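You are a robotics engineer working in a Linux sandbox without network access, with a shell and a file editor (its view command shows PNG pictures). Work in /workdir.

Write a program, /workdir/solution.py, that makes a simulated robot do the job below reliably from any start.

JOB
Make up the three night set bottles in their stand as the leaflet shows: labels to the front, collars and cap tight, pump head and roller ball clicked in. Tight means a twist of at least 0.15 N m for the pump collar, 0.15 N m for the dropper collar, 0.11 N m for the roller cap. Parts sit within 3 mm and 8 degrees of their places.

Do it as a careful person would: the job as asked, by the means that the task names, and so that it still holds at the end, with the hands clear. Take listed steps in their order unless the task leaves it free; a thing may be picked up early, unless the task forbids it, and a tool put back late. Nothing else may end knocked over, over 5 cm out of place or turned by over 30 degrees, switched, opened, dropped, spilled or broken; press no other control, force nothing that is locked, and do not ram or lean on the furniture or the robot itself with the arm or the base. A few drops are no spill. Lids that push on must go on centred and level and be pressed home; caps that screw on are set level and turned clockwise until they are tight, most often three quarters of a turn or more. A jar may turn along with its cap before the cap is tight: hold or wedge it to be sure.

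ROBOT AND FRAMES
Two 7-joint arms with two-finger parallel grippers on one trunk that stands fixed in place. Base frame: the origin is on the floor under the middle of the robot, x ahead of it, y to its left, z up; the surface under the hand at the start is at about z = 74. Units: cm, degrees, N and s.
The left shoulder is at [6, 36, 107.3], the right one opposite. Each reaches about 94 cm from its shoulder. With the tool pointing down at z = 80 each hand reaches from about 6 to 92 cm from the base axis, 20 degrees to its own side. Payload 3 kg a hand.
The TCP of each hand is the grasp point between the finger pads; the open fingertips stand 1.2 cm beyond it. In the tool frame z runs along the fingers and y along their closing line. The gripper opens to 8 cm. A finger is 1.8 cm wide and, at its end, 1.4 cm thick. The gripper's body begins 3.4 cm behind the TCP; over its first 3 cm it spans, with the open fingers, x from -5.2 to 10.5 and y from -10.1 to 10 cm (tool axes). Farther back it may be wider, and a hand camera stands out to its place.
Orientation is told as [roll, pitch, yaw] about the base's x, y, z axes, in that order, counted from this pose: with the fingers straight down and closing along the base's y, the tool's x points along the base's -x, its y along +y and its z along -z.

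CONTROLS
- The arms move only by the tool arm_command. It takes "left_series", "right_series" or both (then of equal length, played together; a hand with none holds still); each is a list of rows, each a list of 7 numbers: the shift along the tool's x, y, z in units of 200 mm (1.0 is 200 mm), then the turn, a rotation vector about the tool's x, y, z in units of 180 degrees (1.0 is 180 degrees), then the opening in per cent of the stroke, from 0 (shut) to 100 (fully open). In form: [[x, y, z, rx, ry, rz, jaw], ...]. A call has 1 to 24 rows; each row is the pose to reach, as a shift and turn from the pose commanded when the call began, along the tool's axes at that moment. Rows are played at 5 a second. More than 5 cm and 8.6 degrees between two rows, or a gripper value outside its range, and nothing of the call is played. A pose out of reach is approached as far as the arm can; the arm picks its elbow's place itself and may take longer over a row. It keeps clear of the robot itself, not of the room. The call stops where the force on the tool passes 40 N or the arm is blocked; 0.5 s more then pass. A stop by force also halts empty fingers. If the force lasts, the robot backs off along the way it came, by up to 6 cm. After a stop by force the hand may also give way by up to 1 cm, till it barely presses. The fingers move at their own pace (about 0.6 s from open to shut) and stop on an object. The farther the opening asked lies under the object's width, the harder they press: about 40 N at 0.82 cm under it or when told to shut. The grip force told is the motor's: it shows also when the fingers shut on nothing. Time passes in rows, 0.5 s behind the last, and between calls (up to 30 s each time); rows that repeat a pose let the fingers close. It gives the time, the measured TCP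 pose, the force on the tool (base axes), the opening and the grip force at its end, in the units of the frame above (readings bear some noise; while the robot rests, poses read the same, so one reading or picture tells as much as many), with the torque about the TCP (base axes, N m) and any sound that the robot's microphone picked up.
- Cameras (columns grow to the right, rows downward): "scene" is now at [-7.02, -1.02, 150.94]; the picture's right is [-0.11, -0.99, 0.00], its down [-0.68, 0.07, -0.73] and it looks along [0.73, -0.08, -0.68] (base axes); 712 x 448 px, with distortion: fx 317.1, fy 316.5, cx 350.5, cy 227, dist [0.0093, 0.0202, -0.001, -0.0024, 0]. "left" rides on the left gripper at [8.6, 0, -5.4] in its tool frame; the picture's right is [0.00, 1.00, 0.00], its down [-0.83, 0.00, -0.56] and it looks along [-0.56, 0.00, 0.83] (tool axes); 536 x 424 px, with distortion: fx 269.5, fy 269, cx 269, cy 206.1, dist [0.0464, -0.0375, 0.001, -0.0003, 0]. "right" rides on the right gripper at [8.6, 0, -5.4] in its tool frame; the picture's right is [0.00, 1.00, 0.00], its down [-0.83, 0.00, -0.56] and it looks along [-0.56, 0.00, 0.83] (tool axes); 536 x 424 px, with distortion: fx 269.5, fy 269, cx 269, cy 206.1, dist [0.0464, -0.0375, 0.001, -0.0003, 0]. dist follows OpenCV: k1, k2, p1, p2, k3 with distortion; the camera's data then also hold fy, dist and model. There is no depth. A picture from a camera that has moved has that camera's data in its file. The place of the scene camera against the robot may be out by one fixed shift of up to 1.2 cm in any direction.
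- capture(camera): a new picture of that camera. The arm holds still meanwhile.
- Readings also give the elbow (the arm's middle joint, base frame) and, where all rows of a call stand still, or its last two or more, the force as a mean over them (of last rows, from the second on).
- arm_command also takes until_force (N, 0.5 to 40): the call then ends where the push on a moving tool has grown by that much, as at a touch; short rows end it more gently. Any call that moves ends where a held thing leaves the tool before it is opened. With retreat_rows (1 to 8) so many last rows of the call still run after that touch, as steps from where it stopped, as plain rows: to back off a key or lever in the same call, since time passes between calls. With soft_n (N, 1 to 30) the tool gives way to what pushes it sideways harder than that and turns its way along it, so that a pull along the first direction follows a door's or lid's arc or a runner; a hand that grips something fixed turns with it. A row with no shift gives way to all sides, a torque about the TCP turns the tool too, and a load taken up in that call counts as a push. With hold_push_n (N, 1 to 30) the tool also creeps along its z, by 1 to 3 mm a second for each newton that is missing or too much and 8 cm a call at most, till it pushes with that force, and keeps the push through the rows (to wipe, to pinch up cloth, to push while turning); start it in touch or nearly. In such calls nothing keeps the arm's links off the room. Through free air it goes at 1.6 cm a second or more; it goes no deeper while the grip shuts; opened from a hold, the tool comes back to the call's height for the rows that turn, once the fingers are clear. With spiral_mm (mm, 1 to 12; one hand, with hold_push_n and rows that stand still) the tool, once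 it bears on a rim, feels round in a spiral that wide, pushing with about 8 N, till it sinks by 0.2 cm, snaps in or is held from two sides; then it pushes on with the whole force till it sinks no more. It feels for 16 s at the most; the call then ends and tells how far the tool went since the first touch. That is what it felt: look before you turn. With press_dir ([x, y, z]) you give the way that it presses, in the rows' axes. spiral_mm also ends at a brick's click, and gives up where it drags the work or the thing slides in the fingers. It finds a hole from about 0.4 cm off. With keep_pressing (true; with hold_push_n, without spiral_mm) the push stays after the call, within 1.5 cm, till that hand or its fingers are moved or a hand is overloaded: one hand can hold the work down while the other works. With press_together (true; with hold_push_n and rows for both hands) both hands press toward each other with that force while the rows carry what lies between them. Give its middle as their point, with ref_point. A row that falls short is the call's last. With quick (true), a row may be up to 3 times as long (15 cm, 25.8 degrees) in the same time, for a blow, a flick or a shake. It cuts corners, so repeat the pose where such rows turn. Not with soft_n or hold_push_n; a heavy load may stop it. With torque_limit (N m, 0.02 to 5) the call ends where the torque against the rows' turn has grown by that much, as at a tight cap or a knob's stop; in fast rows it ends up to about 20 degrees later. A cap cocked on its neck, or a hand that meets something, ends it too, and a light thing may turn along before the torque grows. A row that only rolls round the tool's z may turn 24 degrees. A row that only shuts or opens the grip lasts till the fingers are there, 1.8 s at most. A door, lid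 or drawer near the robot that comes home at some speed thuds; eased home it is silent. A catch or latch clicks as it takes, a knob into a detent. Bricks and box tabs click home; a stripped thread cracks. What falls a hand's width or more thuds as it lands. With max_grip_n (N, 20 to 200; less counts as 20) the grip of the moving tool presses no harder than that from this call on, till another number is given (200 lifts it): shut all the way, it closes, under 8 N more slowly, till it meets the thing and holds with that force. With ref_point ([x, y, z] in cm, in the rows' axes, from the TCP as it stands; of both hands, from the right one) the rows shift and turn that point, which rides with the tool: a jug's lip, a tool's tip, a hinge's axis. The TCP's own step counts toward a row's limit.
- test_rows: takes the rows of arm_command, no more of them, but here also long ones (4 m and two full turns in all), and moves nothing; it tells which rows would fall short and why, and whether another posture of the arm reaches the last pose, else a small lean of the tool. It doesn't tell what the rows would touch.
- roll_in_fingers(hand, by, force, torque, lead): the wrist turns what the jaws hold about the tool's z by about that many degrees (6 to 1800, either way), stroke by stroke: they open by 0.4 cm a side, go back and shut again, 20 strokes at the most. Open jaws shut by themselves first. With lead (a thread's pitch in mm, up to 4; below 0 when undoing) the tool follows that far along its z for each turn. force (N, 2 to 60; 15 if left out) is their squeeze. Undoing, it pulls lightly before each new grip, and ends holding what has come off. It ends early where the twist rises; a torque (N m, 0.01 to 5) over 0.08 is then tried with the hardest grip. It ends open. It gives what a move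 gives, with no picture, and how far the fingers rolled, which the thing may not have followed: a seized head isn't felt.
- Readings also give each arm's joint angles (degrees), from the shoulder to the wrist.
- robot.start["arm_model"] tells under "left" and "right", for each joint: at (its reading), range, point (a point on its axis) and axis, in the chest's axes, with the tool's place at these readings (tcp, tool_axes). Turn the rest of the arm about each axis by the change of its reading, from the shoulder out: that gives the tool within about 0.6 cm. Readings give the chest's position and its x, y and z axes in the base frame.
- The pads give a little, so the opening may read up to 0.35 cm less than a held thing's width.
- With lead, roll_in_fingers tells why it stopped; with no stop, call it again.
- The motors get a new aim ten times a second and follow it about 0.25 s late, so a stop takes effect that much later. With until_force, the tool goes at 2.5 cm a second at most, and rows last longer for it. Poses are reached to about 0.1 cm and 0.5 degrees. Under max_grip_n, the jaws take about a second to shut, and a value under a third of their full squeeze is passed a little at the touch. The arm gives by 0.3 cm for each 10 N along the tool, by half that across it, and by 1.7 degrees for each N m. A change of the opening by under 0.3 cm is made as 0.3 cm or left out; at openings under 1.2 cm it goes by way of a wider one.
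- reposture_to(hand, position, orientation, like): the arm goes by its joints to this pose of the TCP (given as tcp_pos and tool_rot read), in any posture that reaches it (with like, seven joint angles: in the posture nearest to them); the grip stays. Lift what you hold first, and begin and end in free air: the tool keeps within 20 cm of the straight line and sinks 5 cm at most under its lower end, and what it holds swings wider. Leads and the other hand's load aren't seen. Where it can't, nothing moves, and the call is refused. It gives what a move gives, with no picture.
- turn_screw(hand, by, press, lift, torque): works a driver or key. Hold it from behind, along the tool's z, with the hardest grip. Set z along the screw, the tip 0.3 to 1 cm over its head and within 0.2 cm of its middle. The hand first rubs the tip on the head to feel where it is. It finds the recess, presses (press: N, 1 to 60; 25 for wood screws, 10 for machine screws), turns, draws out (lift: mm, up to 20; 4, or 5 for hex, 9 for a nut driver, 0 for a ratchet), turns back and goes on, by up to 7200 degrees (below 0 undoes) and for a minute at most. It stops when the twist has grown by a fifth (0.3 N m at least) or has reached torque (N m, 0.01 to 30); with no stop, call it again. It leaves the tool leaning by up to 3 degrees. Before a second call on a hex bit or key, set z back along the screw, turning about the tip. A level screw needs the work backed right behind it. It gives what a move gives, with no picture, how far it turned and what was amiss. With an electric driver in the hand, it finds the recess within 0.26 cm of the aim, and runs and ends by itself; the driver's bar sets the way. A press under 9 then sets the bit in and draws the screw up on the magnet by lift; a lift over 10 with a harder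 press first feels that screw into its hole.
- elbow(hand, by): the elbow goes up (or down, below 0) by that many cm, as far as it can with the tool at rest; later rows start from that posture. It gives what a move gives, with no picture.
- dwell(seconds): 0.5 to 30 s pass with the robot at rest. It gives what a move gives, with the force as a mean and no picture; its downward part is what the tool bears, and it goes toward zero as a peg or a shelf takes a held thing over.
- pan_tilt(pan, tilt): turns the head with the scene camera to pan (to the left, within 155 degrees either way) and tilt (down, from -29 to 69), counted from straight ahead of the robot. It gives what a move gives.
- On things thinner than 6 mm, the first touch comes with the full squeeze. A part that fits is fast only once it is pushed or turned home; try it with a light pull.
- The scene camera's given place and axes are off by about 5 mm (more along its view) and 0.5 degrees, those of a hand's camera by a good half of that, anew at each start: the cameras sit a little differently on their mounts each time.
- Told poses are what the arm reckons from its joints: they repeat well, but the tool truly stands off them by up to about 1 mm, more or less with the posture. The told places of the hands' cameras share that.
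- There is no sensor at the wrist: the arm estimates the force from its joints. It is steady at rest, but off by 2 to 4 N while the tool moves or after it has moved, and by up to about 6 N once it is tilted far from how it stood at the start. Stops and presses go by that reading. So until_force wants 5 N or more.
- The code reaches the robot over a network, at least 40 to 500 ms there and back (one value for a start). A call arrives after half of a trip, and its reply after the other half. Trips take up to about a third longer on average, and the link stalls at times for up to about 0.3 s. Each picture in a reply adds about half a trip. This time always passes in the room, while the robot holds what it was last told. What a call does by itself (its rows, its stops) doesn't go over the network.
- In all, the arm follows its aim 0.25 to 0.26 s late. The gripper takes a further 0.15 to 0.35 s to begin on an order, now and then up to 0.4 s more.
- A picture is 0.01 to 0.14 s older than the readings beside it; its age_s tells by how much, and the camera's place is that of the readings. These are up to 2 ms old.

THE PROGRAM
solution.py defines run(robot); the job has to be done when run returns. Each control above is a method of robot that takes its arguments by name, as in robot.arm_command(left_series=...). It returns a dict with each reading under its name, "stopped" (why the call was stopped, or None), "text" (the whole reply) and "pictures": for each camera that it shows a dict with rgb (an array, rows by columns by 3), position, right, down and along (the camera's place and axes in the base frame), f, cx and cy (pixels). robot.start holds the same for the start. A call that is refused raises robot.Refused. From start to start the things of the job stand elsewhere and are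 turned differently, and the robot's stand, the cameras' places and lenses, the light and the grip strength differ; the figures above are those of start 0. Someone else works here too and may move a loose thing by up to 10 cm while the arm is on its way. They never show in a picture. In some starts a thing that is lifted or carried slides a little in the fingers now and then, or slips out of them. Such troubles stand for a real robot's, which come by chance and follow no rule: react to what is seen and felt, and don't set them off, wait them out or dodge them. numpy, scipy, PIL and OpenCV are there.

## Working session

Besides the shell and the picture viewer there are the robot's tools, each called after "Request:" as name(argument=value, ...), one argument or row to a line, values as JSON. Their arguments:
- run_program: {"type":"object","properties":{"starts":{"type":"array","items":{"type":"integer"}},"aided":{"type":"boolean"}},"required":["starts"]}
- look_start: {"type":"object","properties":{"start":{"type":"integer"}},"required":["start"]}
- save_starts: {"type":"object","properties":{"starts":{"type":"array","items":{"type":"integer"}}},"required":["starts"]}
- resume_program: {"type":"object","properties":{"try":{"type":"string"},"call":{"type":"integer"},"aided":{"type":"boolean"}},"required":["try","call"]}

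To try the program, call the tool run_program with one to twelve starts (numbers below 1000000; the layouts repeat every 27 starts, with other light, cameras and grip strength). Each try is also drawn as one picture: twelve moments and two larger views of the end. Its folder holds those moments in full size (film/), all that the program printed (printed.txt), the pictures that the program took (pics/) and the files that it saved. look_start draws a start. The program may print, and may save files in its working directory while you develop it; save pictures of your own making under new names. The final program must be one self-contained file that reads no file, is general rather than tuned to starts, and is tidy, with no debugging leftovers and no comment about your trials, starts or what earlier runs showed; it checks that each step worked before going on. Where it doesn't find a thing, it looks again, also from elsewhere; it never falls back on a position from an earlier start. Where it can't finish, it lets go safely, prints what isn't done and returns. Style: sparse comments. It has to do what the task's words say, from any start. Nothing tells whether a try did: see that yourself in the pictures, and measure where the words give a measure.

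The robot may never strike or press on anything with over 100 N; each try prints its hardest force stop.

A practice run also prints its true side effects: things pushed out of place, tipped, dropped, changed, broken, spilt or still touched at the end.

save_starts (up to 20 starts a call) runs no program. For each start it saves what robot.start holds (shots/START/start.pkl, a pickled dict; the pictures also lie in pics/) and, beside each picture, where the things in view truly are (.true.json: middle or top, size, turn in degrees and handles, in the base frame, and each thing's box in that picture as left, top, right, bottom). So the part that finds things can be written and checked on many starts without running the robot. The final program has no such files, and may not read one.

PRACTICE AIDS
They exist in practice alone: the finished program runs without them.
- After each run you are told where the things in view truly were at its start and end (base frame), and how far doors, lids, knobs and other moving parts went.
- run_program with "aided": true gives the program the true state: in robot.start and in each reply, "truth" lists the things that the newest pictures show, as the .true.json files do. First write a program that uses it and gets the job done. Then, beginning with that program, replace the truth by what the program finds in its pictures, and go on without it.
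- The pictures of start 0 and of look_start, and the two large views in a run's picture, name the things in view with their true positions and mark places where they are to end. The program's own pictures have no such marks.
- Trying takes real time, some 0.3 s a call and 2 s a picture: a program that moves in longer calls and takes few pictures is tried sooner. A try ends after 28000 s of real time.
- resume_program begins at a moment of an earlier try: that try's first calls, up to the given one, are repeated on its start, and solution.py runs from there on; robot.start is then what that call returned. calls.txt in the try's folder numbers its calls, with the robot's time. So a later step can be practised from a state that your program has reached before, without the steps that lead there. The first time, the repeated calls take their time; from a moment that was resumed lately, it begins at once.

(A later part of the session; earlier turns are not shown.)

```bash
cd /workdir/dev; cat arm.py job.py
```

```text
class Trouble(Exception):
    pass


class Slipped(Trouble):
    pass


def tool_axes(yaw=0.0, pitch=0.0):
    return about_z(yaw) @ turn([0, pitch, 0]) @ TOOL_DOWN


def rotvec(matrix):
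    return Rotation.from_matrix(matrix).as_rotvec(degrees=True)


class Hold:
    """How a gripped thing sits in the tool's frame."""

    def __init__(self, name, body, pos, axes):
        self.name, self.offset, self.axes = name, (body.pos - pos) @ axes, axes.T @ body.axes
        self.offset[1] *= name == "stand"

    def body(self, pos, axes):
        return Body(SHAPES[self.name], pos + axes @ self.offset, axes @ self.axes)

    def tool_pose(self, body):
        axes = body.axes @ self.axes.T
        return body.pos - axes @ self.offset, axes


class Arm:
    def __init__(self, robot, readings, side):
        self.robot, self.readings, self.side = robot, readings, side
        self.sign = 1 if side == "left" else -1
        self.opening, self.hold, self.sounds = 8.0, None, ""
        self.mount, self.level = np.zeros(6), TABLE
        self.eye_in_tool = (readings["pictures"][side]["position"] - self.pos) @ self.axes
        model = readings["arm_model"][side]
        shoulder, elbow, wrist = np.array(model["point"])[[1, 3, 5]]
        self.shoulder = shoulder + readings["chest position"]
        self.span = np.linalg.norm(elbow - shoulder) + np.linalg.norm(wrist - elbow)
        hand, along = model["tcp"] - wrist, np.array(model["axis"][6])
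        self.hand_length, self.hand_offset = abs(hand @ along), np.linalg.norm(np.cross(hand, along))

    pos = property(lambda self: np.array(self.readings[self.side + "_tcp_pos"], float))
    force = property(lambda self: np.array(self.readings[self.side + "_ft_force"], float))
    twist = property(lambda self: self.readings[self.side + "_ft_torque"][2])
    gap = property(lambda self: self.readings[self.side + "_finger_gap"])
    yaw = property(lambda self: self.wrist_yaw(self.pos, self.axes))
    load = property(lambda self: self.hold.body(self.pos, self.axes))

    @property
    def axes(self):
        return Rotation.from_euler("xyz", self.readings[self.side + "_tool_rot"], degrees=True).as_matrix() @ TOOL_DOWN

    def middle_yaw(self, pos):
        return math.degrees(math.atan2(pos[1] - self.shoulder[1], pos[0] - self.shoulder[0])) - 45 * self.sign

    def wrist_yaw(self, pos, axes):
        """The tool's yaw, counted the way round that the wrist can get there."""
        middle = self.middle_yaw(pos)
        return middle + wrap(math.degrees(math.atan2(-axes[0, 1], axes[1, 1])) - middle)

    def wrist_room(self, pos, axes):
        return 145 - abs(self.wrist_yaw(pos, axes) - self.middle_yaw(pos))

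    def reach(self, pos, axes=TOOL_DOWN):
        """How much farther the arm could stretch at this pose."""
        way = (pos - self.shoulder) @ axes - self.hand_length * UP
        return self.span - math.hypot(way[2], math.hypot(*way[:2]) - self.hand_offset)

    def drawn_in(self, pos, axes):
        return pos + unit((self.shoulder - pos) * (1, 1, 0)) * max(1.5 - self.reach(pos, axes), 0) * 1.1

    def call(self, control, **arguments):
        try:
            reply = getattr(self.robot, control)(**arguments)
        except self.robot.Refused as refusal:
            raise Trouble(f"a call was refused: {refusal}") from refusal
        self.readings.update(reply)
        self.sounds += str(reply.get("heard") or "")
        if self.hold and self.gap < 0.3:
            name, self.hold = self.hold.name, None
            raise Slipped(f"the {name} slipped out of the fingers")
        return reply

    def play_rows(self, rows, **options):
        jaw = float(np.clip(self.opening / 0.08, 0, 100))
        return self.call("arm_command", **{self.side + "_series": [[*map(float, row), jaw] for row in rows]}, **options)

    def play(self, steps, **options):
        """Plays (shift, turn) steps given in base axes, counted from the pose last commanded."""
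        axes = self.axes
        return self.play_rows([np.r_[shift @ axes / 20, spin @ axes / 180] for shift, spin in steps], **options)

    def stay(self, rows=2, **options):
        return self.play_rows(np.zeros((rows, 6)), **options)

    def roll(self, angle, step, **options):
        """Turns about the tool's own axis; clockwise from above where the angle is positive."""
        n = math.ceil(abs(angle) / step + 0.01)
        return self.play_rows([(0, 0, 0, 0, 0, angle * (i + 1) / n / 180) for i in range(n)], **options)

    def shift(self, shift, step=1.0, **options):
        n = int(np.clip(math.ceil(np.linalg.norm(shift) / step), 1, 24))
        return self.play([(shift * (i + 1) / n, np.zeros(3)) for i in range(n)], **options)

    def move(self, pos, axes=None, step=4.0, **options):
        axes = self.axes if axes is None else axes
        shift, spin = pos - self.pos, rotvec(axes @ self.axes.T)
        swing = self.wrist_yaw(pos, axes) - self.yaw
        n = math.ceil(max(np.linalg.norm(shift) / step, max(np.linalg.norm(spin), abs(swing)) / 7.5) * 1.3 + 0.01)
        if n > 24:
            self.move(self.pos + shift / 2, about_z(swing / 2) @ self.axes, step, **options)
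            return self.move(pos, axes, step, **options)
        t = np.arange(1, n + 1) / n
        t = t - 0.3 * np.sin(2 * np.pi * t) / (2 * np.pi)
        reply = self.play([(shift * k, spin * k) for k in t], **options)
        if reply["stopped"]:
            self.stay(3)
            raise Trouble(f"the {self.side} arm was stopped: {reply['stopped']}")

    def settle(self, pos, axes, point=np.zeros(3), within=0.03):
        """Hops till a point of the tool stands where the pose wants it; the arm ignores smaller steps."""
        goal = pos + axes @ point
        for attempt in range(8):
            miss, spin = goal - self.pos - self.axes @ point, rotvec(axes @ self.axes.T)
            if np.linalg.norm(miss) > 1.5 or np.linalg.norm(spin) > 5:
                raise Trouble(f"the {self.side} arm doesn't get to its place")
            askew = np.linalg.norm(spin) > 0.5 and attempt < 3
            if np.linalg.norm(miss[:2]) < within + 0.004 * attempt and abs(miss[2]) < 0.12 and not askew:
                break
            spin = spin * askew
            shift = miss * (0.7 if np.linalg.norm(miss) < 0.15 else 1) - np.cross(np.radians(spin), self.axes @ point)
            self.play([(shift + 0.25 * UP, spin + UP * askew), (shift, spin)])

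    def touch_down(self, z, force=6):
        """Lowers the tool to a little under z, or till it bears on something."""
        if self.pos[2] - z > 2 and self.shift(UP * (z + 1.2 - self.pos[2]), 0.3, until_force=force)["stopped"]:
            self.shift(0.2 * UP)
        for _ in range(4):
            if self.pos[2] < z - 0.25 or self.shift(UP * max(z - 0.5 - self.pos[2], -2.4), 0.1, until_force=force)["stopped"]:
                break

    def ease(self):
        """Takes back a push that is left on the tool."""
        if self.force[2] > 6:
            self.shift(UP * (self.force[2] - 3) / 18, 0.3)

    def open(self, gap):
        self.opening, self.hold = min(gap, 8.0), None
        self.stay(3)

    def grip(self, force):
        self.opening = 0.0
        self.stay(4, max_grip_n=force)

    def fingers(self, shape):
        return [Body(SHAPES[shape], self.pos + self.axes[:, 1] * k * self.gap / 2, self.axes * (1, k, 1)) for k in (1, -1)]

    def look(self):
        picture = self.call("capture", camera=self.side)["pictures"][self.side]
        blockers = self.fingers("finger") + ([self.load] if self.hold else [])
        view = View(dict(picture, position=self.pos + self.axes @ self.eye_in_tool), self.mount, blockers)
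        view.pads = self.fingers("pad")
        return view

    def pose_to_see(self, point, distance, yaw, pitch=0.0):
        axes = tool_axes(yaw, pitch)
        return self.drawn_in(point - axes @ (np.array([-0.45, 0, 0.893]) * distance + self.eye_in_tool), axes), axes


def box_distance(points, boxes):
    return np.linalg.norm(np.maximum(np.maximum(boxes[:, :1] - points, points - boxes[:, 1:]), 0), axis=2).min(0)


class Obstacles:
    def __init__(self, bodies, floor):
        self.points = np.vstack([body.world(body.shape.surface) for body in bodies] + [np.zeros(3)])
        self.floor = floor

    def room(self, pos, axes, gap, hold=None):
        """The least distance from the hand, and from what it holds, to these things; at most 3 cm."""
        points = self.points[np.linalg.norm(self.points[:, :2] - pos[:2], axis=1) < 16]
        fingers = FINGER_BOXES + (0, gap / 2, 0)
        fingers[0, 1, 2] = 1.2
        boxes, local = np.vstack([fingers, PALM_BOXES]), (points - pos) @ axes
        local[:, 1] = np.abs(local[:, 1])
        distance = box_distance(local, boxes)
        if hold:
            body = hold.body(pos, axes)
            distance = np.minimum(distance, box_distance((points - body.pos) @ body.axes, body.shape.bounds[None]))
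        lowest = pos[2] + (boxes * axes[2]).min(1).sum(1).min()
        return min(np.min(distance, initial=3.0), 10 * (lowest - self.floor))


# the height of the grip over a cap's seat while turning, and the twist that counts as tight, with a margin
TURNING = {"pump collar": (2.0, 0.3), "dropper collar": (2.5, 0.3), "roller cap": (2.6, 0.25)}
CLICKING = ("pump head", "roller ball")


class Job(Bench):
    def __init__(self, robot):
        super().__init__(robot)
        self.taken_from, self.loose_collar = None, None

    def attempt(self, step, *arguments):
        for tries_left in reversed(range(6)):
            try:
                return step(*arguments)
            except Trouble as trouble:
                print(trouble)
                self.let_go()
                if not tries_left:
                    raise

    def let_go(self):
        """Puts a held thing back where it came from, and lifts the hands off the work."""
        for arm in self.arms:
            try:
                arm.ease()
                if arm.hold:
                    self.lift(arm)
                    self.put_down(arm, self.taken_from)
            except Trouble as trouble:
                print(trouble)
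            self.release(arm)

    def choose_arm(self, name, goal):
        pos = self.things[name].pos
        arm = max(self.arms, key=lambda arm: (self.plan_grip(arm, name, goal)[0] > -0.4, arm.reach(pos)))
        self.give_way_to(arm)
        return arm

    def close_on(self, arm, name, pos, axes):
        part, body = PARTS[name], self.things[name]
        arm.opening = part.width + 1.4
        self.travel(arm, np.r_[pos[:2], body.pos[2] + body.shape.bounds[1, 2] + 2.6], axes)
        if not self.still_there(name, [arm.look()]):
            raise Trouble(f"the {name} has moved")
        arm.move(pos + 0.3 * UP, axes, 1.0, until_force=10)
        arm.settle(pos, axes, within=0.05)
        arm.grip(part.force)
        if not -0.4 < arm.gap - part.width < 0.2:
            raise Trouble(f"the grip missed the {name}")
        arm.hold = Hold(name, body, arm.pos, arm.axes)

    def pick(self, arm, name, goal):
        ease, pos, axes = self.plan_grip(arm, name, goal)
        if ease < -0.8:
            raise Trouble(f"the {name} is out of reach")
        self.close_on(arm, name, pos, axes)
        self.taken_from = arm.load
        self.lift(arm)

    def lift(self, arm):
        arm.move(arm.pos + UP * (1 + length_below(arm.hold.name)), step=1.5)

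    def check_load(self, arm, view):
        """Notes it if the held thing has slid in the fingers, and tells whether it has."""
        body, frame = arm.load, tool_axes(arm.yaw)
        pivot = (arm.pos - body.pos) @ body.axes
        snap(body, [view], (0, 0, (-0.3, 1.8)), 0.06, [(0, angle, 0) for angle in (-6, -3, 0, 3, 6)], frame=frame, pivot=pivot)
        fit(body, [view], (0.03, 0.03, 0.2), (0.3, 3), 0.3, frame=frame, pivot=pivot)
        slid = abs(body.world(pivot)[2] - arm.pos[2]) > 0.25
        if slid:
            arm.hold = Hold(arm.hold.name, body, arm.pos, arm.axes)
        return slid

    def hover(self, arm, goal):
        """Brings the held thing over its goal; returns the view from there."""
        rise = PARTS[arm.hold.name].entry + 3
        goal = self.best_turn(arm, arm.hold, goal, rise)[1]
        self.travel(arm, *arm.hold.tool_pose(goal.moved(rise * UP)))
        view = arm.look()
        self.check_load(arm, view)
        return view

    def lower(self, arm, goal, rest):
        """Sets the held thing down on its goal, feeling round for the way in where it catches."""
        name = arm.hold.name
        if name in ROUND:
            goal = goal.moved(spin=arm.load.yaw - goal.yaw)
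        height, tip = PARTS[name].entry, -length_below(name)
        for k in range(14):
            pos, axes = arm.hold.tool_pose(goal)
            start = pos + about_z(137.5 * k) @ (0.055 * math.sqrt(k), 0, height + 0.25)
            arm.move(start + 0.25 * UP, axes, 1.0)
            arm.settle(start, axes, arm.hold.offset + arm.hold.axes @ (tip * UP))
            arm.touch_down(pos[2], 14 if name == "pump head" else 6)
            if arm.pos[2] - pos[2] > rest + 0.25:
                self.check_load(arm, arm.look())
            if name in BOTTLES and arm.load.pos[2] - goal.pos[2] > 0.25:
                arm.stay(2, hold_push_n=8, spiral_mm=3, press_dir=list(-arm.axes[2]))
                arm.ease()
                arm.touch_down(arm.hold.tool_pose(goal)[0][2])
            height = arm.load.pos[2] - goal.pos[2]
            if height < rest + 0.25:
                return
        raise Trouble(f"the {name} doesn't go in")

    def release(self, arm):
        """Opens a little, and rises clear of what was between the fingers."""
        if arm.hold:
            name, load = arm.hold.name, arm.load
            if name == "stand":
                self.follow(name, Body(load.shape, np.r_[load.pos[:2], arm.level], about_z(load.yaw)))
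            else:
                self.things[name] = load
        if arm.opening == 0:
            arm.ease()
            arm.open(arm.gap + 1.0)
            arm.shift(3 * UP)

    def put_down(self, arm, goal):
        self.hover(arm, goal)
        self.lower(arm, goal, 0.0)
        self.release(arm)

    def bring_stand_near(self):
        """Moves the empty stand if the arms can't work on it upright where it is."""
        if self.reach_round(self.stand) > 2.5 and abs(wrap(self.stand.yaw + 90)) < 30:
            return
        arm = self.choose_arm("stand", self.stand)
        self.find_stand(arm)
        goal = self.place_for_stand(self.see(arm, self.stand.pos - (10, 0, 0), 34, 0))
        if goal is None:
            raise Trouble("there is no free place for the stand")
        arm = self.choose_arm("stand", goal)
        self.inspect(arm, "serum bottle")
        goal.pos[2] = arm.level
        self.pick(arm, "stand", goal)
        self.put_down(arm, goal)
        self.find_stand(arm)
        if apart(self.stand.pos, goal.pos) > 1.5:
            raise Trouble("the stand isn't where it was to go")

    def fit_part(self, name):
        if name not in self.things:
            self.search(name)
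        arm = self.choose_arm(name, self.place_of(name))
        if name not in self.mounted:
            self.mount(arm, name)
        if name == "pump collar":
            self.start_thread(arm)
        if name in TURNING:
            self.screw(arm, name)
        elif not self.sits(arm, name, PARTS[name].rest * (name == "pump stem")):
            if name not in CLICKING:
                self.mounted.remove(name)
            raise Trouble(f"the {name} doesn't sit right")

    def mount(self, arm, name):
        if name not in HOLDERS and self.plan_grip(arm, name, self.place_of(name))[0] < 0.2:
            spot = self.free_spot(arm, name)
            self.measure(arm, name)
            self.pick(arm, name, spot)
            self.put_down(arm, spot)
        self.inspect(arm, name)
        self.measure(arm, name)
        self.pick(arm, name, self.place_of(name))
        if not self.still_there("stand", [self.hover(arm, self.place_of(name))]):
            self.inspect(arm, name)
            self.hover(arm, self.place_of(name))
        arm.sounds = ""
        self.lower(arm, self.place_of(name), PARTS[name].rest)
        if name in CLICKING:
            self.click_in(arm, name)
        self.release(arm)
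        self.mounted.append(name)

    def click_in(self, arm, name):
        for force in (22, 30, 38, 40):
            if "snap" not in arm.sounds:
                arm.shift(-2.4 * UP, 0.1, until_force=force)
                arm.ease()
        if "snap" not in arm.sounds:
            raise Trouble(f"the {name} doesn't click in")

    def sits(self, arm, name, proud=0.0):
        """Looks whether a part sits in its place, level and the right way round."""
        views, body = self.inspect(arm, name), self.things[name]
        snap(body, views, (0.2, 0.2, (-0.6, 1.5)), 0.1, others=self.assembly)
        share = fit(body, views, 0.1, 2, 0 if name in ROUND else 3, self.assembly)
        if name in BOTTLES:
            turn_label_right(name, body, views)
        place = self.place_of(name)
        return (share > 0.3 and apart(body.pos, place.pos) < 0.45 and -0.5 < body.pos[2] - place.pos[2] < proud + 0.5
                and body.tilt < 8 and (name in ROUND or abs(wrap(body.yaw - place.yaw)) < 8))

    def over_neck(self, arm, height):
        """The tool's pose so high over the lotion bottle's mouth, closing along the stand."""
        mouth = np.r_[self.things["lotion bottle"].world((0, 0, 10))[:2], arm.level + POCKET_FLOOR + 10]
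        return mouth + height * UP, tool_axes(self.stand.yaw + 90)

    def feel_collar(self, arm):
        """How high the pump collar's top stands over the bottle's mouth, felt with a fingertip either side of the stem."""
        pos, axes = self.over_neck(arm, 3.5)
        if apart(arm.pos, pos) > 1 or abs(wrap(arm.yaw - self.stand.yaw - 90)) > 10:
            self.travel(arm, pos + 3 * UP, axes)
        arm.opening = 1.9
        arm.move(pos + 0.8 * UP, axes, 2.0)
        arm.settle(pos, axes, within=0.06)
        arm.touch_down(pos[2] - 1.5)
        arm.stay(6)
        height = arm.pos[2] - pos[2] + 2.3
        arm.shift(0.5 * UP)
        return height

    def let_slip_in(self, arm, height):
        """Lifts the stem with its collar and lets it slide home; leaves it be if the bottle comes along."""
        bottle, view = self.things["lotion bottle"], arm.look()
        seen = bottle.moved()
        if fit(seen, [view], (0.1, 0.03, 0.03), 0, 1, self.assembly[:1] + self.assembly[-2:], self.stand.axes) < 0.3:
            self.inspect(arm, "pump collar")
            return False
        bottle.pos += self.stand.axes[:, 0] * ((seen.pos - bottle.pos) @ self.stand.axes[:, 0])
        arm.settle(*self.over_neck(arm, 2.95), within=0.04)
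        arm.grip(20)
        if not -0.25 < arm.gap - PARTS["pump stem"].width < 0.1:
            raise Trouble("the grip missed the pump stem")
        top, axes = arm.pos + height * UP, arm.axes
        arm.shift(1.4 * UP, 0.5)
        snap(seen, [arm.look()], (0.1, 0.1, (-0.3, 1.7)), 0.05, others=self.assembly[:1])
        held = seen.pos[2] - bottle.pos[2] > 0.7
        if held:
            arm.shift(-1.4 * UP, 0.3)
        else:
            arm.move(top, axes, 2.5)
            arm.settle(top, axes)
        arm.open(1.9)
        return held

    def start_thread(self, arm):
        """The stem is too snug for a push to bring the collar to its thread; sliding in freely, it gets there."""
        if self.loose_collar is None:
            self.inspect(arm, "pump collar")
            self.stroke(arm, "pump collar", 90, 11, 0.5)
            self.loose_collar = self.feel_collar(arm)
        else:
            self.feel_collar(arm)
        for k in range(70):
            held = self.let_slip_in(arm, 7.9 - 0.37 * k % 0.6)
            height = self.feel_collar(arm)
            if held or height < self.loose_collar - 0.09:
                self.stroke(arm, "pump collar", 120, 11, 0.8)
                if self.feel_collar(arm) < self.loose_collar - 0.14 or held:
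                    arm.shift(3 * UP)
                    return
            elif height > self.loose_collar + 0.2:
                self.level_collar(arm)
                self.feel_collar(arm)
        raise Trouble("the pump collar doesn't find its thread")

    def level_collar(self, arm):
        pos = self.things["lotion bottle"].world((0, 0, 11.4))
        for yaw in (-45 * arm.sign, 45 * arm.sign):
            arm.opening, axes = 5.0, tool_axes(self.stand.yaw + 90 + yaw)
            self.travel(arm, pos + 4 * UP, axes)
            arm.move(pos, axes, 1.0, until_force=10)
            arm.grip(30)
            arm.touch_down(pos[2] - 0.5)
            self.release(arm)

    def sweep(self, arm, name, pos):
        """The yaws between which the hand can turn a cap without meeting the other bottles."""
        obstacles, runs = self.obstacles(arm, at=pos), [[]]
        for yaw in arm.middle_yaw(pos) + np.arange(-135, 136, 5):
            if obstacles.room(pos, tool_axes(yaw), PARTS[name].width + 1.0) > 0.25:
                runs[-1].append(yaw)
            else:
                runs.append([])
        run = max(runs, key=len)[1:-1]
        if len(run) < 9:
            raise Trouble(f"there is no room to turn the {name}")
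        yaws = sorted(run, key=abs)[:31]
        return max(yaws), min(yaws)

    def stroke(self, arm, name, most, press, limit):
        """Turns a cap clockwise, bearing down so that the stand stays; gives the angle, and whether the twist ended it."""
        pos = self.seat_of(name) + TURNING[name][0] * UP
        first, last = self.sweep(arm, name, pos)
        arm.opening = PARTS[name].width + 1.0
        if arm.pos[2] > pos[2] + 1 or apart(arm.pos, pos) > 0.5:
            self.travel(arm, pos + 4.5 * UP, tool_axes(first))
            arm.move(pos + 0.3 * UP, tool_axes(first), 1.0, until_force=10)
        else:
            arm.roll(arm.yaw - first, 20)
        arm.settle(pos, tool_axes(first), within=0.04)
        arm.grip(40)
        if not -0.4 < arm.gap - PARTS[name].width < 0.2:
            raise Trouble(f"the grip missed the {name}")
        arm.shift(-press / 16 * UP, 0.3)
        stopped = arm.roll(min(most, first - last), 7, torque_limit=limit)["stopped"]
        angle = first - arm.yaw
        arm.ease()
        arm.open(PARTS[name].width + 1.0)
        return angle, bool(stopped)

    def seat_of(self, name):
        bottle = bottle_of(name)
        return self.things[bottle].world((0, 0, BOTTLES[bottle][5] - 1.25))

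    def thread_left(self, arm, name):
        """Looks how far over its seat the cap between the fingers stands, and where the stand is now."""
        views = [arm.look()]
        if not self.track_stand(views, (BOTTLES[bottle_of(name)][0], 0, 0), 20):
            views = self.inspect(arm, name)
        cap = self.things[name] = Body(SHAPES[name], self.seat_of(name), self.stand.axes)
        snap(cap, views, (0, 0, (-0.3, 1.6)), 0.05, others=self.assembly)
        fit(cap, views, (0.03, 0.03, 0.2), 1, 0, self.assembly)
        if name == "pump collar":
            self.things["pump stem"].pos = cap.pos + 1.25 * UP
        return cap.pos[2] - self.seat_of(name)[2]

    def screw(self, arm, name):
        """Turns a cap till it is down and twice stops the hand; a thread that is stiff at its start gets more force."""
        turned, stops, left = 0, 0, 1.0
        self.inspect(arm, name)
        for _ in range(40):
            stiff = stops and left > 0.4
            angle, stopped = self.stroke(arm, name, *((25, 18, 1.0) if stiff else (150, 11, TURNING[name][1])))
            left = self.thread_left(arm, name)
            turned, stops = turned + angle, stops * (angle < 45) + 1 if stopped else 0
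            if stops > 1 and left < 0.25:
                return
            if left > 1.1 or left > 0.55 and turned > 550:
                self.mounted.remove(name)
                self.loose_collar = None
                raise Trouble(f"the {name} isn't on its thread")
        raise Trouble(f"the {name} doesn't get tight")


def run(robot):
    job = Job(robot)
    open_steps = list(PARTS)[1:]
    try:
        job.attempt(job.survey)
        job.attempt(job.bring_stand_near)
        while open_steps:
            job.attempt(job.fit_part, open_steps[0])
            open_steps.pop(0)
    except Trouble:
        print("Not done:", ", ".join(open_steps))
    for arm in job.arms:
        try:
            job.park(arm)
        except Trouble as trouble:
            print(trouble)
```

```bash
cd /workdir/dev; cat bench.py; cat x16.py; cat mkres.py; cat dbg.py
```

```text
FOUND = 0.27
TRAYS = ("left tray", "right tray")
SEARCH_ORDER = (*BOTTLES, *CAPS, *HOLDERS, "pump head")


def bottle_of(name):
    return name if name in BOTTLES else bottle_of(PARTS[name].base)


def length_below(name):
    return PARTS[name].entry if name in HOLDERS else 0.0


def grips_on(name):
    """The ways to hold a thing from above: from each side that suits the fingers, upright or leaning."""
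    sides = (90, 180, 270, 0) if name in BOTTLES else (90,) if name in ROUND else (90, 270)
    for pitch in (0, -12, 12, -24, 24):
        for side in sides:
            for at in STAND_WALLS if name == "stand" else (0,):
                point = np.array([at, 0, PARTS[name].grip + 0.016 * abs(pitch)])
                yield Hold(name, Body(SHAPES[name], np.zeros(3), np.eye(3)), point, tool_axes(side, pitch))


class Bench:
    """Knows what stands where on the table, and takes the hands round it."""

    def __init__(self, robot):
        readings = dict(robot.start)
        self.arms = [Arm(robot, readings, side) for side in ("left", "right")]
        self.things, self.scores, self.last_seen, self.mounted = {}, {}, {}, []

    @property
    def stand(self):
        return self.things["stand"]

    @property
    def assembly(self):
        return [self.things[name] for name in ("stand", *self.mounted)]

    def tray_under(self, pos):
        for name in TRAYS:
            if (np.abs((pos - self.things[name].pos) @ self.things[name].axes)[:2] < TRAY_HALF).all():
                return name
        return None

    def place_of(self, name):
        part = PARTS[name]
        at = BOTTLES[name][0] if name in BOTTLES else 0
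        return Body(SHAPES[name], self.things[part.base].world((at, 0, part.seat)), self.stand.axes)

    def follow(self, name, body):
        """Notes a new pose of the stand or a tray; what it carries goes along."""
        old = self.things[name]
        riders = self.mounted if name == "stand" else [other for other, thing in self.things.items()
                                                       if other.endswith("holder") and self.tray_under(thing.pos) == name]
        motion = body.axes @ old.axes.T
        for thing in map(self.things.get, riders):
            thing.pos, thing.axes = body.pos + motion @ (thing.pos - old.pos), motion @ thing.axes
        self.things[name] = body

    def obstacles(self, arm, but=None, at=None):
        """All things but the one named, the one held and those that stand in line with the point at."""
        skipped = (but, arm.hold and arm.hold.name)
        return Obstacles([body for name, body in self.things.items() if name not in skipped
                          and (at is None or name in ("stand", *TRAYS) or apart(body.pos, at) > 1.5)], arm.level + TRAY_FLOOR)

    def travel(self, arm, pos, axes):
        """Up, across as low as is clear of things, and down."""
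        obstacles, start, start_axes = self.obstacles(arm), arm.pos, arm.axes
        swing = arm.wrist_yaw(pos, axes) - arm.yaw
        lean = rotvec(about_z(-swing) @ axes @ start_axes.T)
        steps = np.linspace(0, 1, 2 + int(apart(pos, start) + abs(swing) / 5))
        for height in np.arange(min(start[2], pos[2]), 108):
            first, last = (np.r_[p[:2], max(p[2], height)] for p in (start, pos))
            if all(obstacles.room(first + (last - first) * t, about_z(swing * t) @ turn(lean * t) @ start_axes,
                                  max(arm.gap, arm.opening), arm.hold) > (2.0 if arm.hold else 1.2) for t in steps):
                break
        if height > start[2]:
            arm.move(arm.drawn_in(first, start_axes), step=3)
        if height > pos[2]:
            arm.move(arm.drawn_in(last, axes), axes)
        arm.move(pos, axes, 3)

    def park(self, arm):
        home = np.array([46, 46 * arm.sign, 102])
        if np.linalg.norm(arm.pos - home) > 2:
            self.travel(arm, home, tool_axes())

    def give_way_to(self, arm):
        self.park(self.arms[arm.side == "left"])

    def see(self, arm, point, distance, yaw, pitch=0.0):
        obstacles = self.obstacles(arm)
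        for farther in range(0, 20, 2):
            pos, axes = arm.pose_to_see(point, distance + farther, yaw, pitch)
            if obstacles.room(pos, axes, max(arm.gap, arm.opening), arm.hold) > 2:
                break
        self.travel(arm, pos, axes)
        return arm.look()

    def best_turn(self, arm, hold, body, rise):
        """How much room and reach the hand has with the body held so, and the body at the turn where that is most."""
        obstacles = self.obstacles(arm, hold.name, body.pos)

        def ease(turned):
            pos, axes = hold.tool_pose(turned)
            reach = min(arm.reach(pos, axes), arm.reach(pos + rise * UP, axes))
            room = obstacles.room(pos, axes, PARTS[hold.name].width + 1.4)
            return (min(2.5 * room, reach / 2, arm.wrist_room(pos, axes) / 20, 1.0)
                    - max(1.5 - room, 0) / 8 - abs(arm.wrist_yaw(pos, axes)) / 1000)

        turns = [body.moved(spin=spin) for spin in (range(0, 360, 15) if hold.name in ROUND else [0])]
        return max(((ease(turned), turned) for turned in turns), key=lambda option: option[0])

    def plan_grip(self, arm, name, goal):
        """The grip that suits both the thing's place and its goal: its ease, and the tool's pose."""
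        options = []
        for hold in grips_on(name):
            ease, body = self.best_turn(arm, hold, self.things[name], 1 + length_below(name))
            ease = min(ease, self.best_turn(arm, hold, goal, PARTS[name].entry + 3)[0])
            pos, axes = hold.tool_pose(body)
            options.append((ease - 2 * abs(axes[2, 0]), pos, axes))
        return max(options, key=lambda option: option[0])

    def survey(self):
        for arm in self.arms:
            self.park(arm)
        self.find_in_scene()
        for arm, tray in zip(self.arms[::-1], TRAYS[::-1]):
            self.give_way_to(arm)
            centre = self.things[tray].pos
            views = self.views_round(arm, centre)
            calibrate_on_pads(arm, views[0])
            self.calibrate(arm)
            for view in views:
                view.mount(arm.mount)
            self.find_things(arm, centre, views)

    def find_in_scene(self):
        arm, middle, yaws = self.arms[0], np.array([70, 0, TABLE]), range(0, 180, 10)
        for pan in (None, 0, 20, -20):
            if pan is not None:
                arm.call("pan_tilt", pan=pan, tilt=47)
            view = View(arm.call("capture", camera="scene")["pictures"]["scene"], np.zeros(6))
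            trays = likely_places(SHAPES["tray"], [view], middle, 55, 1.5, yaws, 2)
            bodies = sorted(trays, key=lambda tray: -tray.pos[1]) + likely_places(SHAPES["stand"], [view], middle, 45, 1.0, yaws, 1)
            if len(bodies) == 3 and all(view.paint_score(body, np.zeros((1, 3))) > 0.35 for body in bodies):
                self.things.update(zip((*TRAYS, "stand"), bodies))
                return
        raise Trouble("the stand and the trays aren't in sight")

    def find_stand(self, arm):
        for distance, aside in ((26, 0), (36, 0), (36, 12), (36, -12)):
            view = self.see(arm, self.stand.pos + (0, aside, STAND_TOP), distance, 0)
            body, score = locate("stand", [view], self.stand.pos, 18, lambda _: arm.level)
            if score > FOUND:
                self.follow("stand", body)
                return view
        raise Trouble("the stand isn't in sight")

    def calibrate(self, arm):
        first = arm.mount
        for _ in range(3):
            views, top = [self.find_stand(arm)], self.stand.world((0, 0, STAND_TOP))
            views += [self.see(arm, top, 20, yaw * arm.sign, pitch) for yaw, pitch in ((-75, 0), (40, -15))]
            if calibrate_on_stand(arm, views, self.stand) > 0.55:
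                arm.level = self.stand.pos[2]
                return
            arm.mount = first
        raise Trouble(f"the {arm.side} camera can't be calibrated")

    def views_round(self, arm, centre):
        return [self.see(arm, centre + (0, aside * arm.sign, 1), distance, yaw * arm.sign)
                for aside, distance, yaw in ((-5, 34, 0), (0, 28, 50), (0, 28, -50))]

    def find_things(self, arm, centre, views):
        """Finds anew the trays and the loose parts that these views show."""
        for name in TRAYS:
            old = self.things[name]
            if apart(old.pos, centre) < 17:
                body, score = locate("tray", views, old.pos, 13, lambda _: arm.level)
                if score > FOUND:
                    self.follow(name, body.moved(spin=180 * (abs(wrap(body.yaw - old.yaw)) > 90)))
        loose = [name for name in SEARCH_ORDER if name not in self.mounted]
        for name in loose:
            if name in self.things and apart(self.things[name].pos, centre) < 14:
                self.lose(name)
        for name in loose:
            taken = [body.pos for other, body in self.things.items() if other in SEARCH_ORDER and other != name]
            body, score = locate(name, views, centre, 20, lambda pos: arm.level + TRAY_FLOOR * bool(self.tray_under(pos)), taken)
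            if score > (self.scores[name] if name in self.things else FOUND):
                self.things[name], self.scores[name] = body, score
                self.things.update({name + " holder": holder for holder in holder_of(name, body)})

    def lose(self, name):
        self.last_seen[name] = self.things.pop(name).pos
        if name in self.mounted:
            self.mounted.remove(name)

    def search(self, name):
        """Looks for a part where it was last, then all over the working place."""
        spots = [self.things[other].pos + (ahead, 0, 0) for ahead in (0, -12) for other in (*TRAYS, "stand")]
        if name in self.last_seen:
            spots.sort(key=lambda spot: apart(spot, self.last_seen[name]))
            spots.insert(0, np.r_[self.last_seen[name][:2], TABLE])
        for spot in spots:
            arm = max(self.arms, key=lambda arm: arm.reach(spot))
            self.give_way_to(arm)
            self.find_things(arm, spot, self.views_round(arm, spot))
            if name in self.things:
                return
        raise Trouble(f"the {name} can't be found")

    def still_there(self, name, views):
        """Whether the views show the thing about where it was; its pose is left as it is."""
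        body = self.things[name]
        others = self.assembly if name == "stand" else holder_of(name, body)
        return fit(body.moved(), views, 0.1, 0, 1, [other for other in others if other is not body]) > 0.35

    def measure(self, arm, name):
        """Measures a loose thing from close by; one that isn't there is marked as lost."""
        body = self.things[name]
        point = body.world((0, 0, PARTS[name].grip))
        views = [self.see(arm, point, 16, yaw * arm.sign) for yaw in (-45, 15)]
        refine(name, body, views)
        if likeness(body, views, holder_of(name, body)) < FOUND:
            self.lose(name)
            raise Trouble(f"the {name} is no longer where it was")

    def track_stand(self, views, pivot=(0, 0, 0), span=3):
        stand, riders = self.stand.moved(), self.assembly[1:]
        snap(stand, views, (0.4, 0.4, 0), 0.1, spins(span, 1.5), riders, pivot=pivot)
        if fit(stand, views, (0.3, 0.3, 0.05), 0, 2, riders) < 0.4:
            return False
        self.follow("stand", stand)
        return True

    def inspect(self, arm, name):
        """Measures the stand at a part's place, and the bottle there with what is on it."""
        bottle = bottle_of(name)
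        at, *_, height, _ = BOTTLES[bottle]
        for _ in range(3):
            point = self.stand.world((at, 0, height if bottle in self.mounted else STAND_TOP))
            views = [self.see(arm, point, 16, self.stand.yaw + 90 + 4 * at + aside * arm.sign) for aside in (-32, 32)]
            if self.track_stand(views):
                for other in self.mounted:
                    if bottle_of(other) == bottle:
                        fit(self.things[other], views, 0.08, 1, 1, self.assembly, reaches=(4, 3, 2, 2, 1.5))
                return views
            self.find_stand(arm)
        raise Trouble("the stand can't be measured")

    def place_for_stand(self, view):
        """The nearest pose on bare table where the stand faces the robot and both arms reach its pockets."""
        trays = [self.things[name] for name in TRAYS]
        outline = np.vstack([tray.world(tray.shape.points) for tray in trays])
        yaw = self.stand.yaw if abs(wrap(self.stand.yaw + 90)) < 30 else -90
        footprint, wood = grid((STAND_HALF[0] + 2, STAND_HALF[1] + 2.3, 0), 1), cv2.blur(view.paint("wood"), (7, 7))

        def free(body):
            if box_distance((outline - body.pos) @ body.axes, body.shape.bounds[None]).min() < 1.2:
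                return False
            points = body.world(footprint)
            pixels = view.project(points)
            covered = np.any([thing.hides(points, view.eye, 0.8) for thing in (self.stand, *trays, *view.blockers)], 0)
            return np.mean(covered | view.inside(pixels) & (view.sample(wood, pixels[:, None])[:, 0] > 0.3)) > 0.97

        bodies = [Body(self.stand.shape, self.stand.pos + shift, about_z(yaw)) for shift in grid(((-18, 2), 12, 0), 1)]
        bodies.sort(key=lambda body: apart(body.pos, self.stand.pos) / 10 - min(self.reach_round(body), 4))
        return next(filter(free, bodies), None)

    def free_spot(self, arm, name):
        """An upright pose on a tray, in easy reach and away from the other things."""
        others = [body.pos for other, body in self.things.items() if other not in (name, *TRAYS)]
        spots = np.vstack([self.things[tray].world(grid((10, 4.5, 0), 1.5)) for tray in TRAYS])
        spot = max(spots, key=lambda pos: min(*(apart(pos, other) for other in others), arm.reach(pos + 6 * UP) + 2, 9)
                   - apart(pos, self.things[name].pos) / 20)
        return Body(SHAPES[name], np.r_[spot[:2], arm.level + TRAY_FLOOR], self.stand.axes)

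    def reach_round(self, stand):
        left, right = self.arms
        return min(arm.reach(stand.world((BOTTLES[name][0], 0, 10))) for arm, name in
                   ((left, "lotion bottle"), (left, "eye gel bottle"), (right, "serum bottle")))
def experiment(job):
    LIMIT[0] = 1300
    a, b = job.arms
    def T(): return " ".join(f"{_TR[n]['centre']} y{_TR[n]['yaw']} t{_TR[n]['tilt']} |" for n in ("pump stem", "lotion bottle"))
    def S(tag): a.look(); log(tag, T(), a.sounds); a.sounds = ""
    H = np.array([73.5, 10.56, 84.8]); A = tool_axes(-4.5); P = H + 2.5 * UP
    rng = np.random.default_rng(2)
    for h in [7, 8] * 8 + [10] * 10 + [12] * 10 + [15] * 10 + [20] * 6:
        h += rng.uniform(-.15, .15)
        a.opening = 2.2; a.move(P + .3 * UP, A, 2); a.settle(P, A, within=.05); a.grip(20)
        body = Body(SHAPES["pump stem"], np.r_[a.pos[:2], 85.68], np.eye(3)); a.hold = Hold("pump stem", body, a.pos, a.axes)
        a.move(a.pos + h * UP, a.axes, 3)
        v = a.look(); body = a.load; frame = tool_axes(a.yaw); pivot = (a.pos - body.pos) @ body.axes
        snap(body, [v], (0, 0, 0), .06, [(0, t, 0) for t in (-4, -2, 0, 2, 4)], frame=frame, pivot=pivot)
        s = fit(body, [v], (.05, .03, .05), (.3, 3), .3, frame=frame, pivot=pivot)
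        lean = np.degrees(body.axes[:2, 2]); a.hold = Hold("pump stem", body, a.pos, a.axes)
        goal = Body(body.shape, np.r_[H[:2], 85.68 + h], about_z(body.yaw)); pos, axes = a.hold.tool_pose(goal)
        a.move(pos, axes, 1); a.settle(pos, axes, a.hold.offset - a.hold.axes @ (3 * UP), within=.04)
        a.hold = None; a.opening = 2.2; a.stay(2); a.move(P + UP * 3, A, 4); S(f"drop {h:.1f} lean {lean} {s:.2f}")
        t = _TR["pump stem"]
        if t["centre"][2] > 83.5 or t["tilt"] > 8: break
        if t["centre"][2] < 83.05:
            a.call("dwell", seconds=3); S("wait")
            a.opening = 1.5; a.move(P + .8 * UP, A, 1); a.touch_down(85.8); S("touch"); a.shift(-.6 * UP, .2); a.stay(5); S(f"press {a.force}")
            a.shift(2 * UP); S("off"); a.call("dwell", seconds=5); S("wait")
            z = _TR["pump stem"]["centre"][2]
            if z < 83.05:
                a.opening = 2.2; Q = P + (z - 83.1) * UP; a.move(Q + .3 * UP, A, 1); a.settle(Q, A, within=.05); a.grip(20); a.shift(1.3 * UP, .2); S("pulled"); a.shift((z - 83.1 + 1.3) * -UP, .2); a.open(2.2); S("back")
                if _TR["pump stem"]["centre"][2] < 83.05: break
"""mkres.py RUN CALL X.py : solution.py that resumes with the job's state as of the last capture before CALL and runs X.py's experiment(job)"""
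import sys, glob, pickle, subprocess, numpy as np
run, call, x = sys.argv[1], int(sys.argv[2]), sys.argv[3]
caps = [f for f in sorted(glob.glob(f"/workdir/runs/{run}/v*.pkl")) if int(f[-8:-4]) <= call]
arms = {}
for f in caps[::-1]:
    p, r, side, mount, eye = pickle.load(open(f, "rb"))
    if f == caps[-1]: state = r["state"]
    if side not in arms and f != caps[0]: arms[side] = (list(map(float, mount)), list(map(float, eye)), float(r["state"]["level"]))
    if len(arms) == 2: break
start = pickle.load(open(f"/workdir/shots/{int(run.split('start')[1]) % 27}/start.pkl", "rb"))
tol = lambda v: np.asarray(v).tolist()
model = {s: {k: tol(v) for k, v in m.items()} for s, m in start["arm_model"].items() if s in ("left", "right")}
things = {n: (tol(p), tol(a)) for n, (p, a) in state["things"].items()}
hold = state["hold"] and (state["hold"][0], tol(state["hold"][1]), tol(state["hold"][2]))
open("/workdir/dev/res.py", "w").write(f'''
_ARMS = {arms!r}
_MODEL = {model!r}
_THINGS = {things!r}
def _run(robot):
    class P:
        start = dict(robot.start, arm_model=_MODEL, pictures={{s: dict(position=np.zeros(3)) for s in ("left", "right")}})
        def __getattr__(self, k): return getattr(robot, k)
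    job = Job(P())
    for a in job.arms:
        m, e, a.level = _ARMS[a.side]; a.mount, a.eye_in_tool = np.array(m), np.array(e)
        a.opening = 0.0 if a.readings[a.side + "_grasp_force"] > 5 else a.gap
    job.things = {{n: Body(SHAPES[n.split()[-1] if n in TRAYS else n], p, x) for n, (p, x) in _THINGS.items()}}
    job.mounted = {state["mounted"]!r}
    job.scores = {{n: 0.4 for n in job.things}}
    job.old_hold = {hold!r}
    experiment(job)
def TT(a, *names):
    a.look(); log("TRUE", *[f"{{n[:8]}} {{_TR[n]['centre']}} {{_TR[n]['foot_top_z']}} y{{_TR[n]['yaw']}} t{{_TR[n]['tilt']}} |" for n in names or ("pump collar", "pump stem", "lotion bottle")])
''')
subprocess.run(["/workdir/dev/mk.sh", "dbg.py", "res.py", x])
print(state["mounted"], hold and hold[0])


import pickle as _pk, time as _time, builtins as _bi
np.set_printoptions(suppress=True, linewidth=200, precision=2)
_LOG = open("log.txt", "w")
_N = [0]
_TR = {}
_JOB = [None]; _TZ = [0]
NAMES={'bottle stand':'stand','dropper pipette':'pipette','left serum tray':'left tray','right serum tray':'right tray'}
def log(*a):
    _bi.print(f"[{_N[0]}]", *a, file=_LOG, flush=True)
def print(*a):
    log("!!", *a); MAX_TROUBLES[0] -= 1
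    if str(a[0]).startswith("Not done"): _bi.print(*a)
def seed_truth(t):
    t = t or []
    for x in (t if isinstance(t, list) else t["things"]): _TR[NAMES.get(x["name"], x["name"])] = dict(x, n=_N[0])
_call = Arm.call
class Abort(BaseException): pass
LIMIT = [2600]; _T0 = []; MAX_TROUBLES = [6]
def _dcall(self, control, **k):
    _N[0] += 1
    if not _T0: _T0.append(self.readings["t"])
    if self.readings["t"] - _T0[0] > LIMIT[0] or MAX_TROUBLES[0] < 0: raise Abort()
    try: r = _call(self, control, **k)
    except Trouble as e: log("  CALL FAILED", control, e); raise
    seed_truth(r.get("truth"))
    if "torque_limit" in k: _TZ[0] = self.twist
    opts = {a: b for a, b in k.items() if not a.endswith("_series")}
    extra = [l for l in r["text"].split("\n") if not l.startswith(("t:", "left_", "right_", "chest", "head pan", "left joints", "right joints", "pictures"))]
    if control != "capture":
        log(f"  {r['t']:.0f}s {self.side[0]} {control[:4]}{len(k.get(self.side + '_series', []))} {opts or ''} p{self.pos} r{r[self.side + '_tool_rot']} F{r[self.side + '_ft_force']} Tz{r[self.side + '_ft_torque'][2]} g{self.gap}/{r[self.side + '_grasp_force']}", *extra)
    else:
        p = r["pictures"][k["camera"]]; j = _JOB[0]
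        state = dict(things={n: (b.pos, b.axes) for n, b in j.things.items()}, mounted=list(j.mounted), hold=self.hold and (self.hold.name, self.hold.offset, self.hold.axes), level=self.level)
        _pk.dump((dict(p, rgb=cv2.imencode(".png", p["rgb"])[1]), dict({a: b for a, b in self.readings.items() if a not in ("pictures", "text", "arm_model")}, state=state), self.side, self.mount, self.eye_in_tool), open(f"v{_N[0]:04d}.pkl", "wb"))
        log("  capture", k["camera"])
    return r
Arm.call = _dcall
def truth_body(name):
    t = _TR[name]; p = np.array(t["centre"], float); R = about_z(t["yaw"])
    p[2] -= {"stand": 1.4, "lotion bottle": 5, "serum bottle": 4, "eye gel bottle": 3.6, "pump collar": .9, "dropper collar": .9, "roller cap": 1.6, "pump head": .9, "pump stem": -2.6, "pipette": -1.4, "roller ball": .3}.get(name, p[2] - 74)
    if name == "pump head": p += R @ [0, .75, 0]
    return Body(None, p, R)
def err(name, body):
    if name not in _TR or body is None: return f"{None if body is None else body.pos}"
    t = truth_body(name)
    return f"{body.pos} e{body.pos - t.pos}" + ("" if name in ROUND else f" eyaw {wrap(body.yaw - t.yaw):.1f}") + f" tilt {body.tilt:.1f}/{_TR[name].get('tilt')}" + (" STALE" if _TR[name]["n"] < _N[0] - 3 else "")
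_LAST = {}
def _note(fname):
    f = globals()[fname]
    def g(*a, **k):
        r = f(*a, **k); _LAST.setdefault(fname, []).append(round(float(r), 2)); return r
    globals()[fname] = g
for _f in ("fit", "likeness", "calibrate_on_stand", "calibrate_on_pads"): _note(_f)
def _hook(cls, m, after=None):
    f = getattr(cls, m, None)
    if f is None: return
    def g(self, *a, **k):
        names = [x for x in a if isinstance(x, str)]; saved = dict(_LAST); _LAST.clear()
        if after is None: log("==", m, *names)
        try: r = f(self, *a, **k)
        except Trouble:
            if after: log("-- FAILED", m, *names, {a: b[-4:] for a, b in _LAST.items()})
            raise
        if after: log("--", m, *names, after(self, r, *a), *[f"{a[:4]}{b[-4:]}" for a, b in _LAST.items()])
        _LAST.clear(); _LAST.update(saved)
        return r
    setattr(cls, m, g)
for _m in ("survey", "bring_stand_near", "fit_part", "search", "let_go", "screw", "start_thread", "level_collar", "click_in", "put_down", "stand_up"): _hook(Job, _m)
_hook(Job, "calibrate", lambda j, r, a: f"{a.side} {a.mount} {err('stand', j.stand)}")
_hook(Job, "find_things", lambda j, r, a, c, v: "".join(f"\n     {n} {j.scores.get(n, 0):.2f} {err(n, b)}" for n, b in j.things.items() if apart(b.pos, c) < 20 and 'holder' not in n))
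_hook(Job, "measure", lambda j, r, a, n: err(n, j.things[n]))
_hook(Job, "still_there", lambda j, r, n, v: r)
_hook(Job, "find_stand", lambda j, r, a: err("stand", j.stand))
_hook(Job, "track_stand", lambda j, r, *a: f"{r} {err('stand', j.stand)}")
_hook(Job, "inspect", lambda j, r, a, n: " | ".join(f"{m[:7]} {err(m, j.things[m])}" for m in j.mounted if bottle_of(m) == bottle_of(n)))
_hook(Job, "check_load", lambda j, r, a, v: f"{a.hold.name} {r} {err(a.hold.name, a.load)}")
_hook(Job, "lower", lambda j, r, a, g, rest: f"{a.hold.name} left {a.load.pos[2] - g.pos[2]:.2f} {a.load.pos - g.pos}")
_hook(Job, "sits", lambda j, r, a, n, *x: f"{r} miss {j.things[n].pos - j.place_of(n).pos} {err(n, j.things[n])}")
def _t(n): t = _TR.get(n, {}); return f"true {t.get('centre')} y{t.get('yaw')} t{t.get('tilt')}"
def _tt(a):
    if _TR: a.look()
    return " | ".join(f"{_TR[n]['centre'][2]} y{_TR[n]['yaw']} t{_TR[n]['tilt']}" for n in ("pump collar", "pump stem", "lotion bottle") if n in _TR)
_hook(Job, "feel_collar", lambda j, r, a: f"{r:.2f} loose {j.loose_collar} {_tt(a)}")
_hook(Job, "let_slip_in", lambda j, r, a, h: f"{h:.2f} {r} {a.sounds} {_tt(a)}")
_hook(Job, "stroke", lambda j, r, a, n, *x: f"{x} {r[0]:.0f} {r[1]} Tz {_TZ[0]} {a.sounds}")
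_hook(Job, "thread_left", lambda j, r, a, n: f"{r:.2f} {_t(n)} stand {_TR['stand']['yaw']}")
_hook(Job, "pick", lambda j, r, a, n, g: f"{a.side} yaw {a.yaw:.0f} pitch {math.degrees(math.asin(a.axes[2, 0])):.0f} gap {a.gap}")
_init = Job.__init__
def _dinit(self, robot):
    _init(self, robot); _JOB[0] = self; seed_truth(robot.start.get("truth"))
Job.__init__ = _dinit
_run = run
def run(robot):
    try: _run(robot)
    except Abort: log("ABORTED"); _bi.print("ABORTED")
    except Exception as e:
        import traceback; log(traceback.format_exc()); _bi.print("CRASH", repr(e)[:200])
    log("END", *[f"\n  {n} {t['centre']} y{t['yaw']} t{t.get('tilt')}" for n, t in _TR.items()])
```

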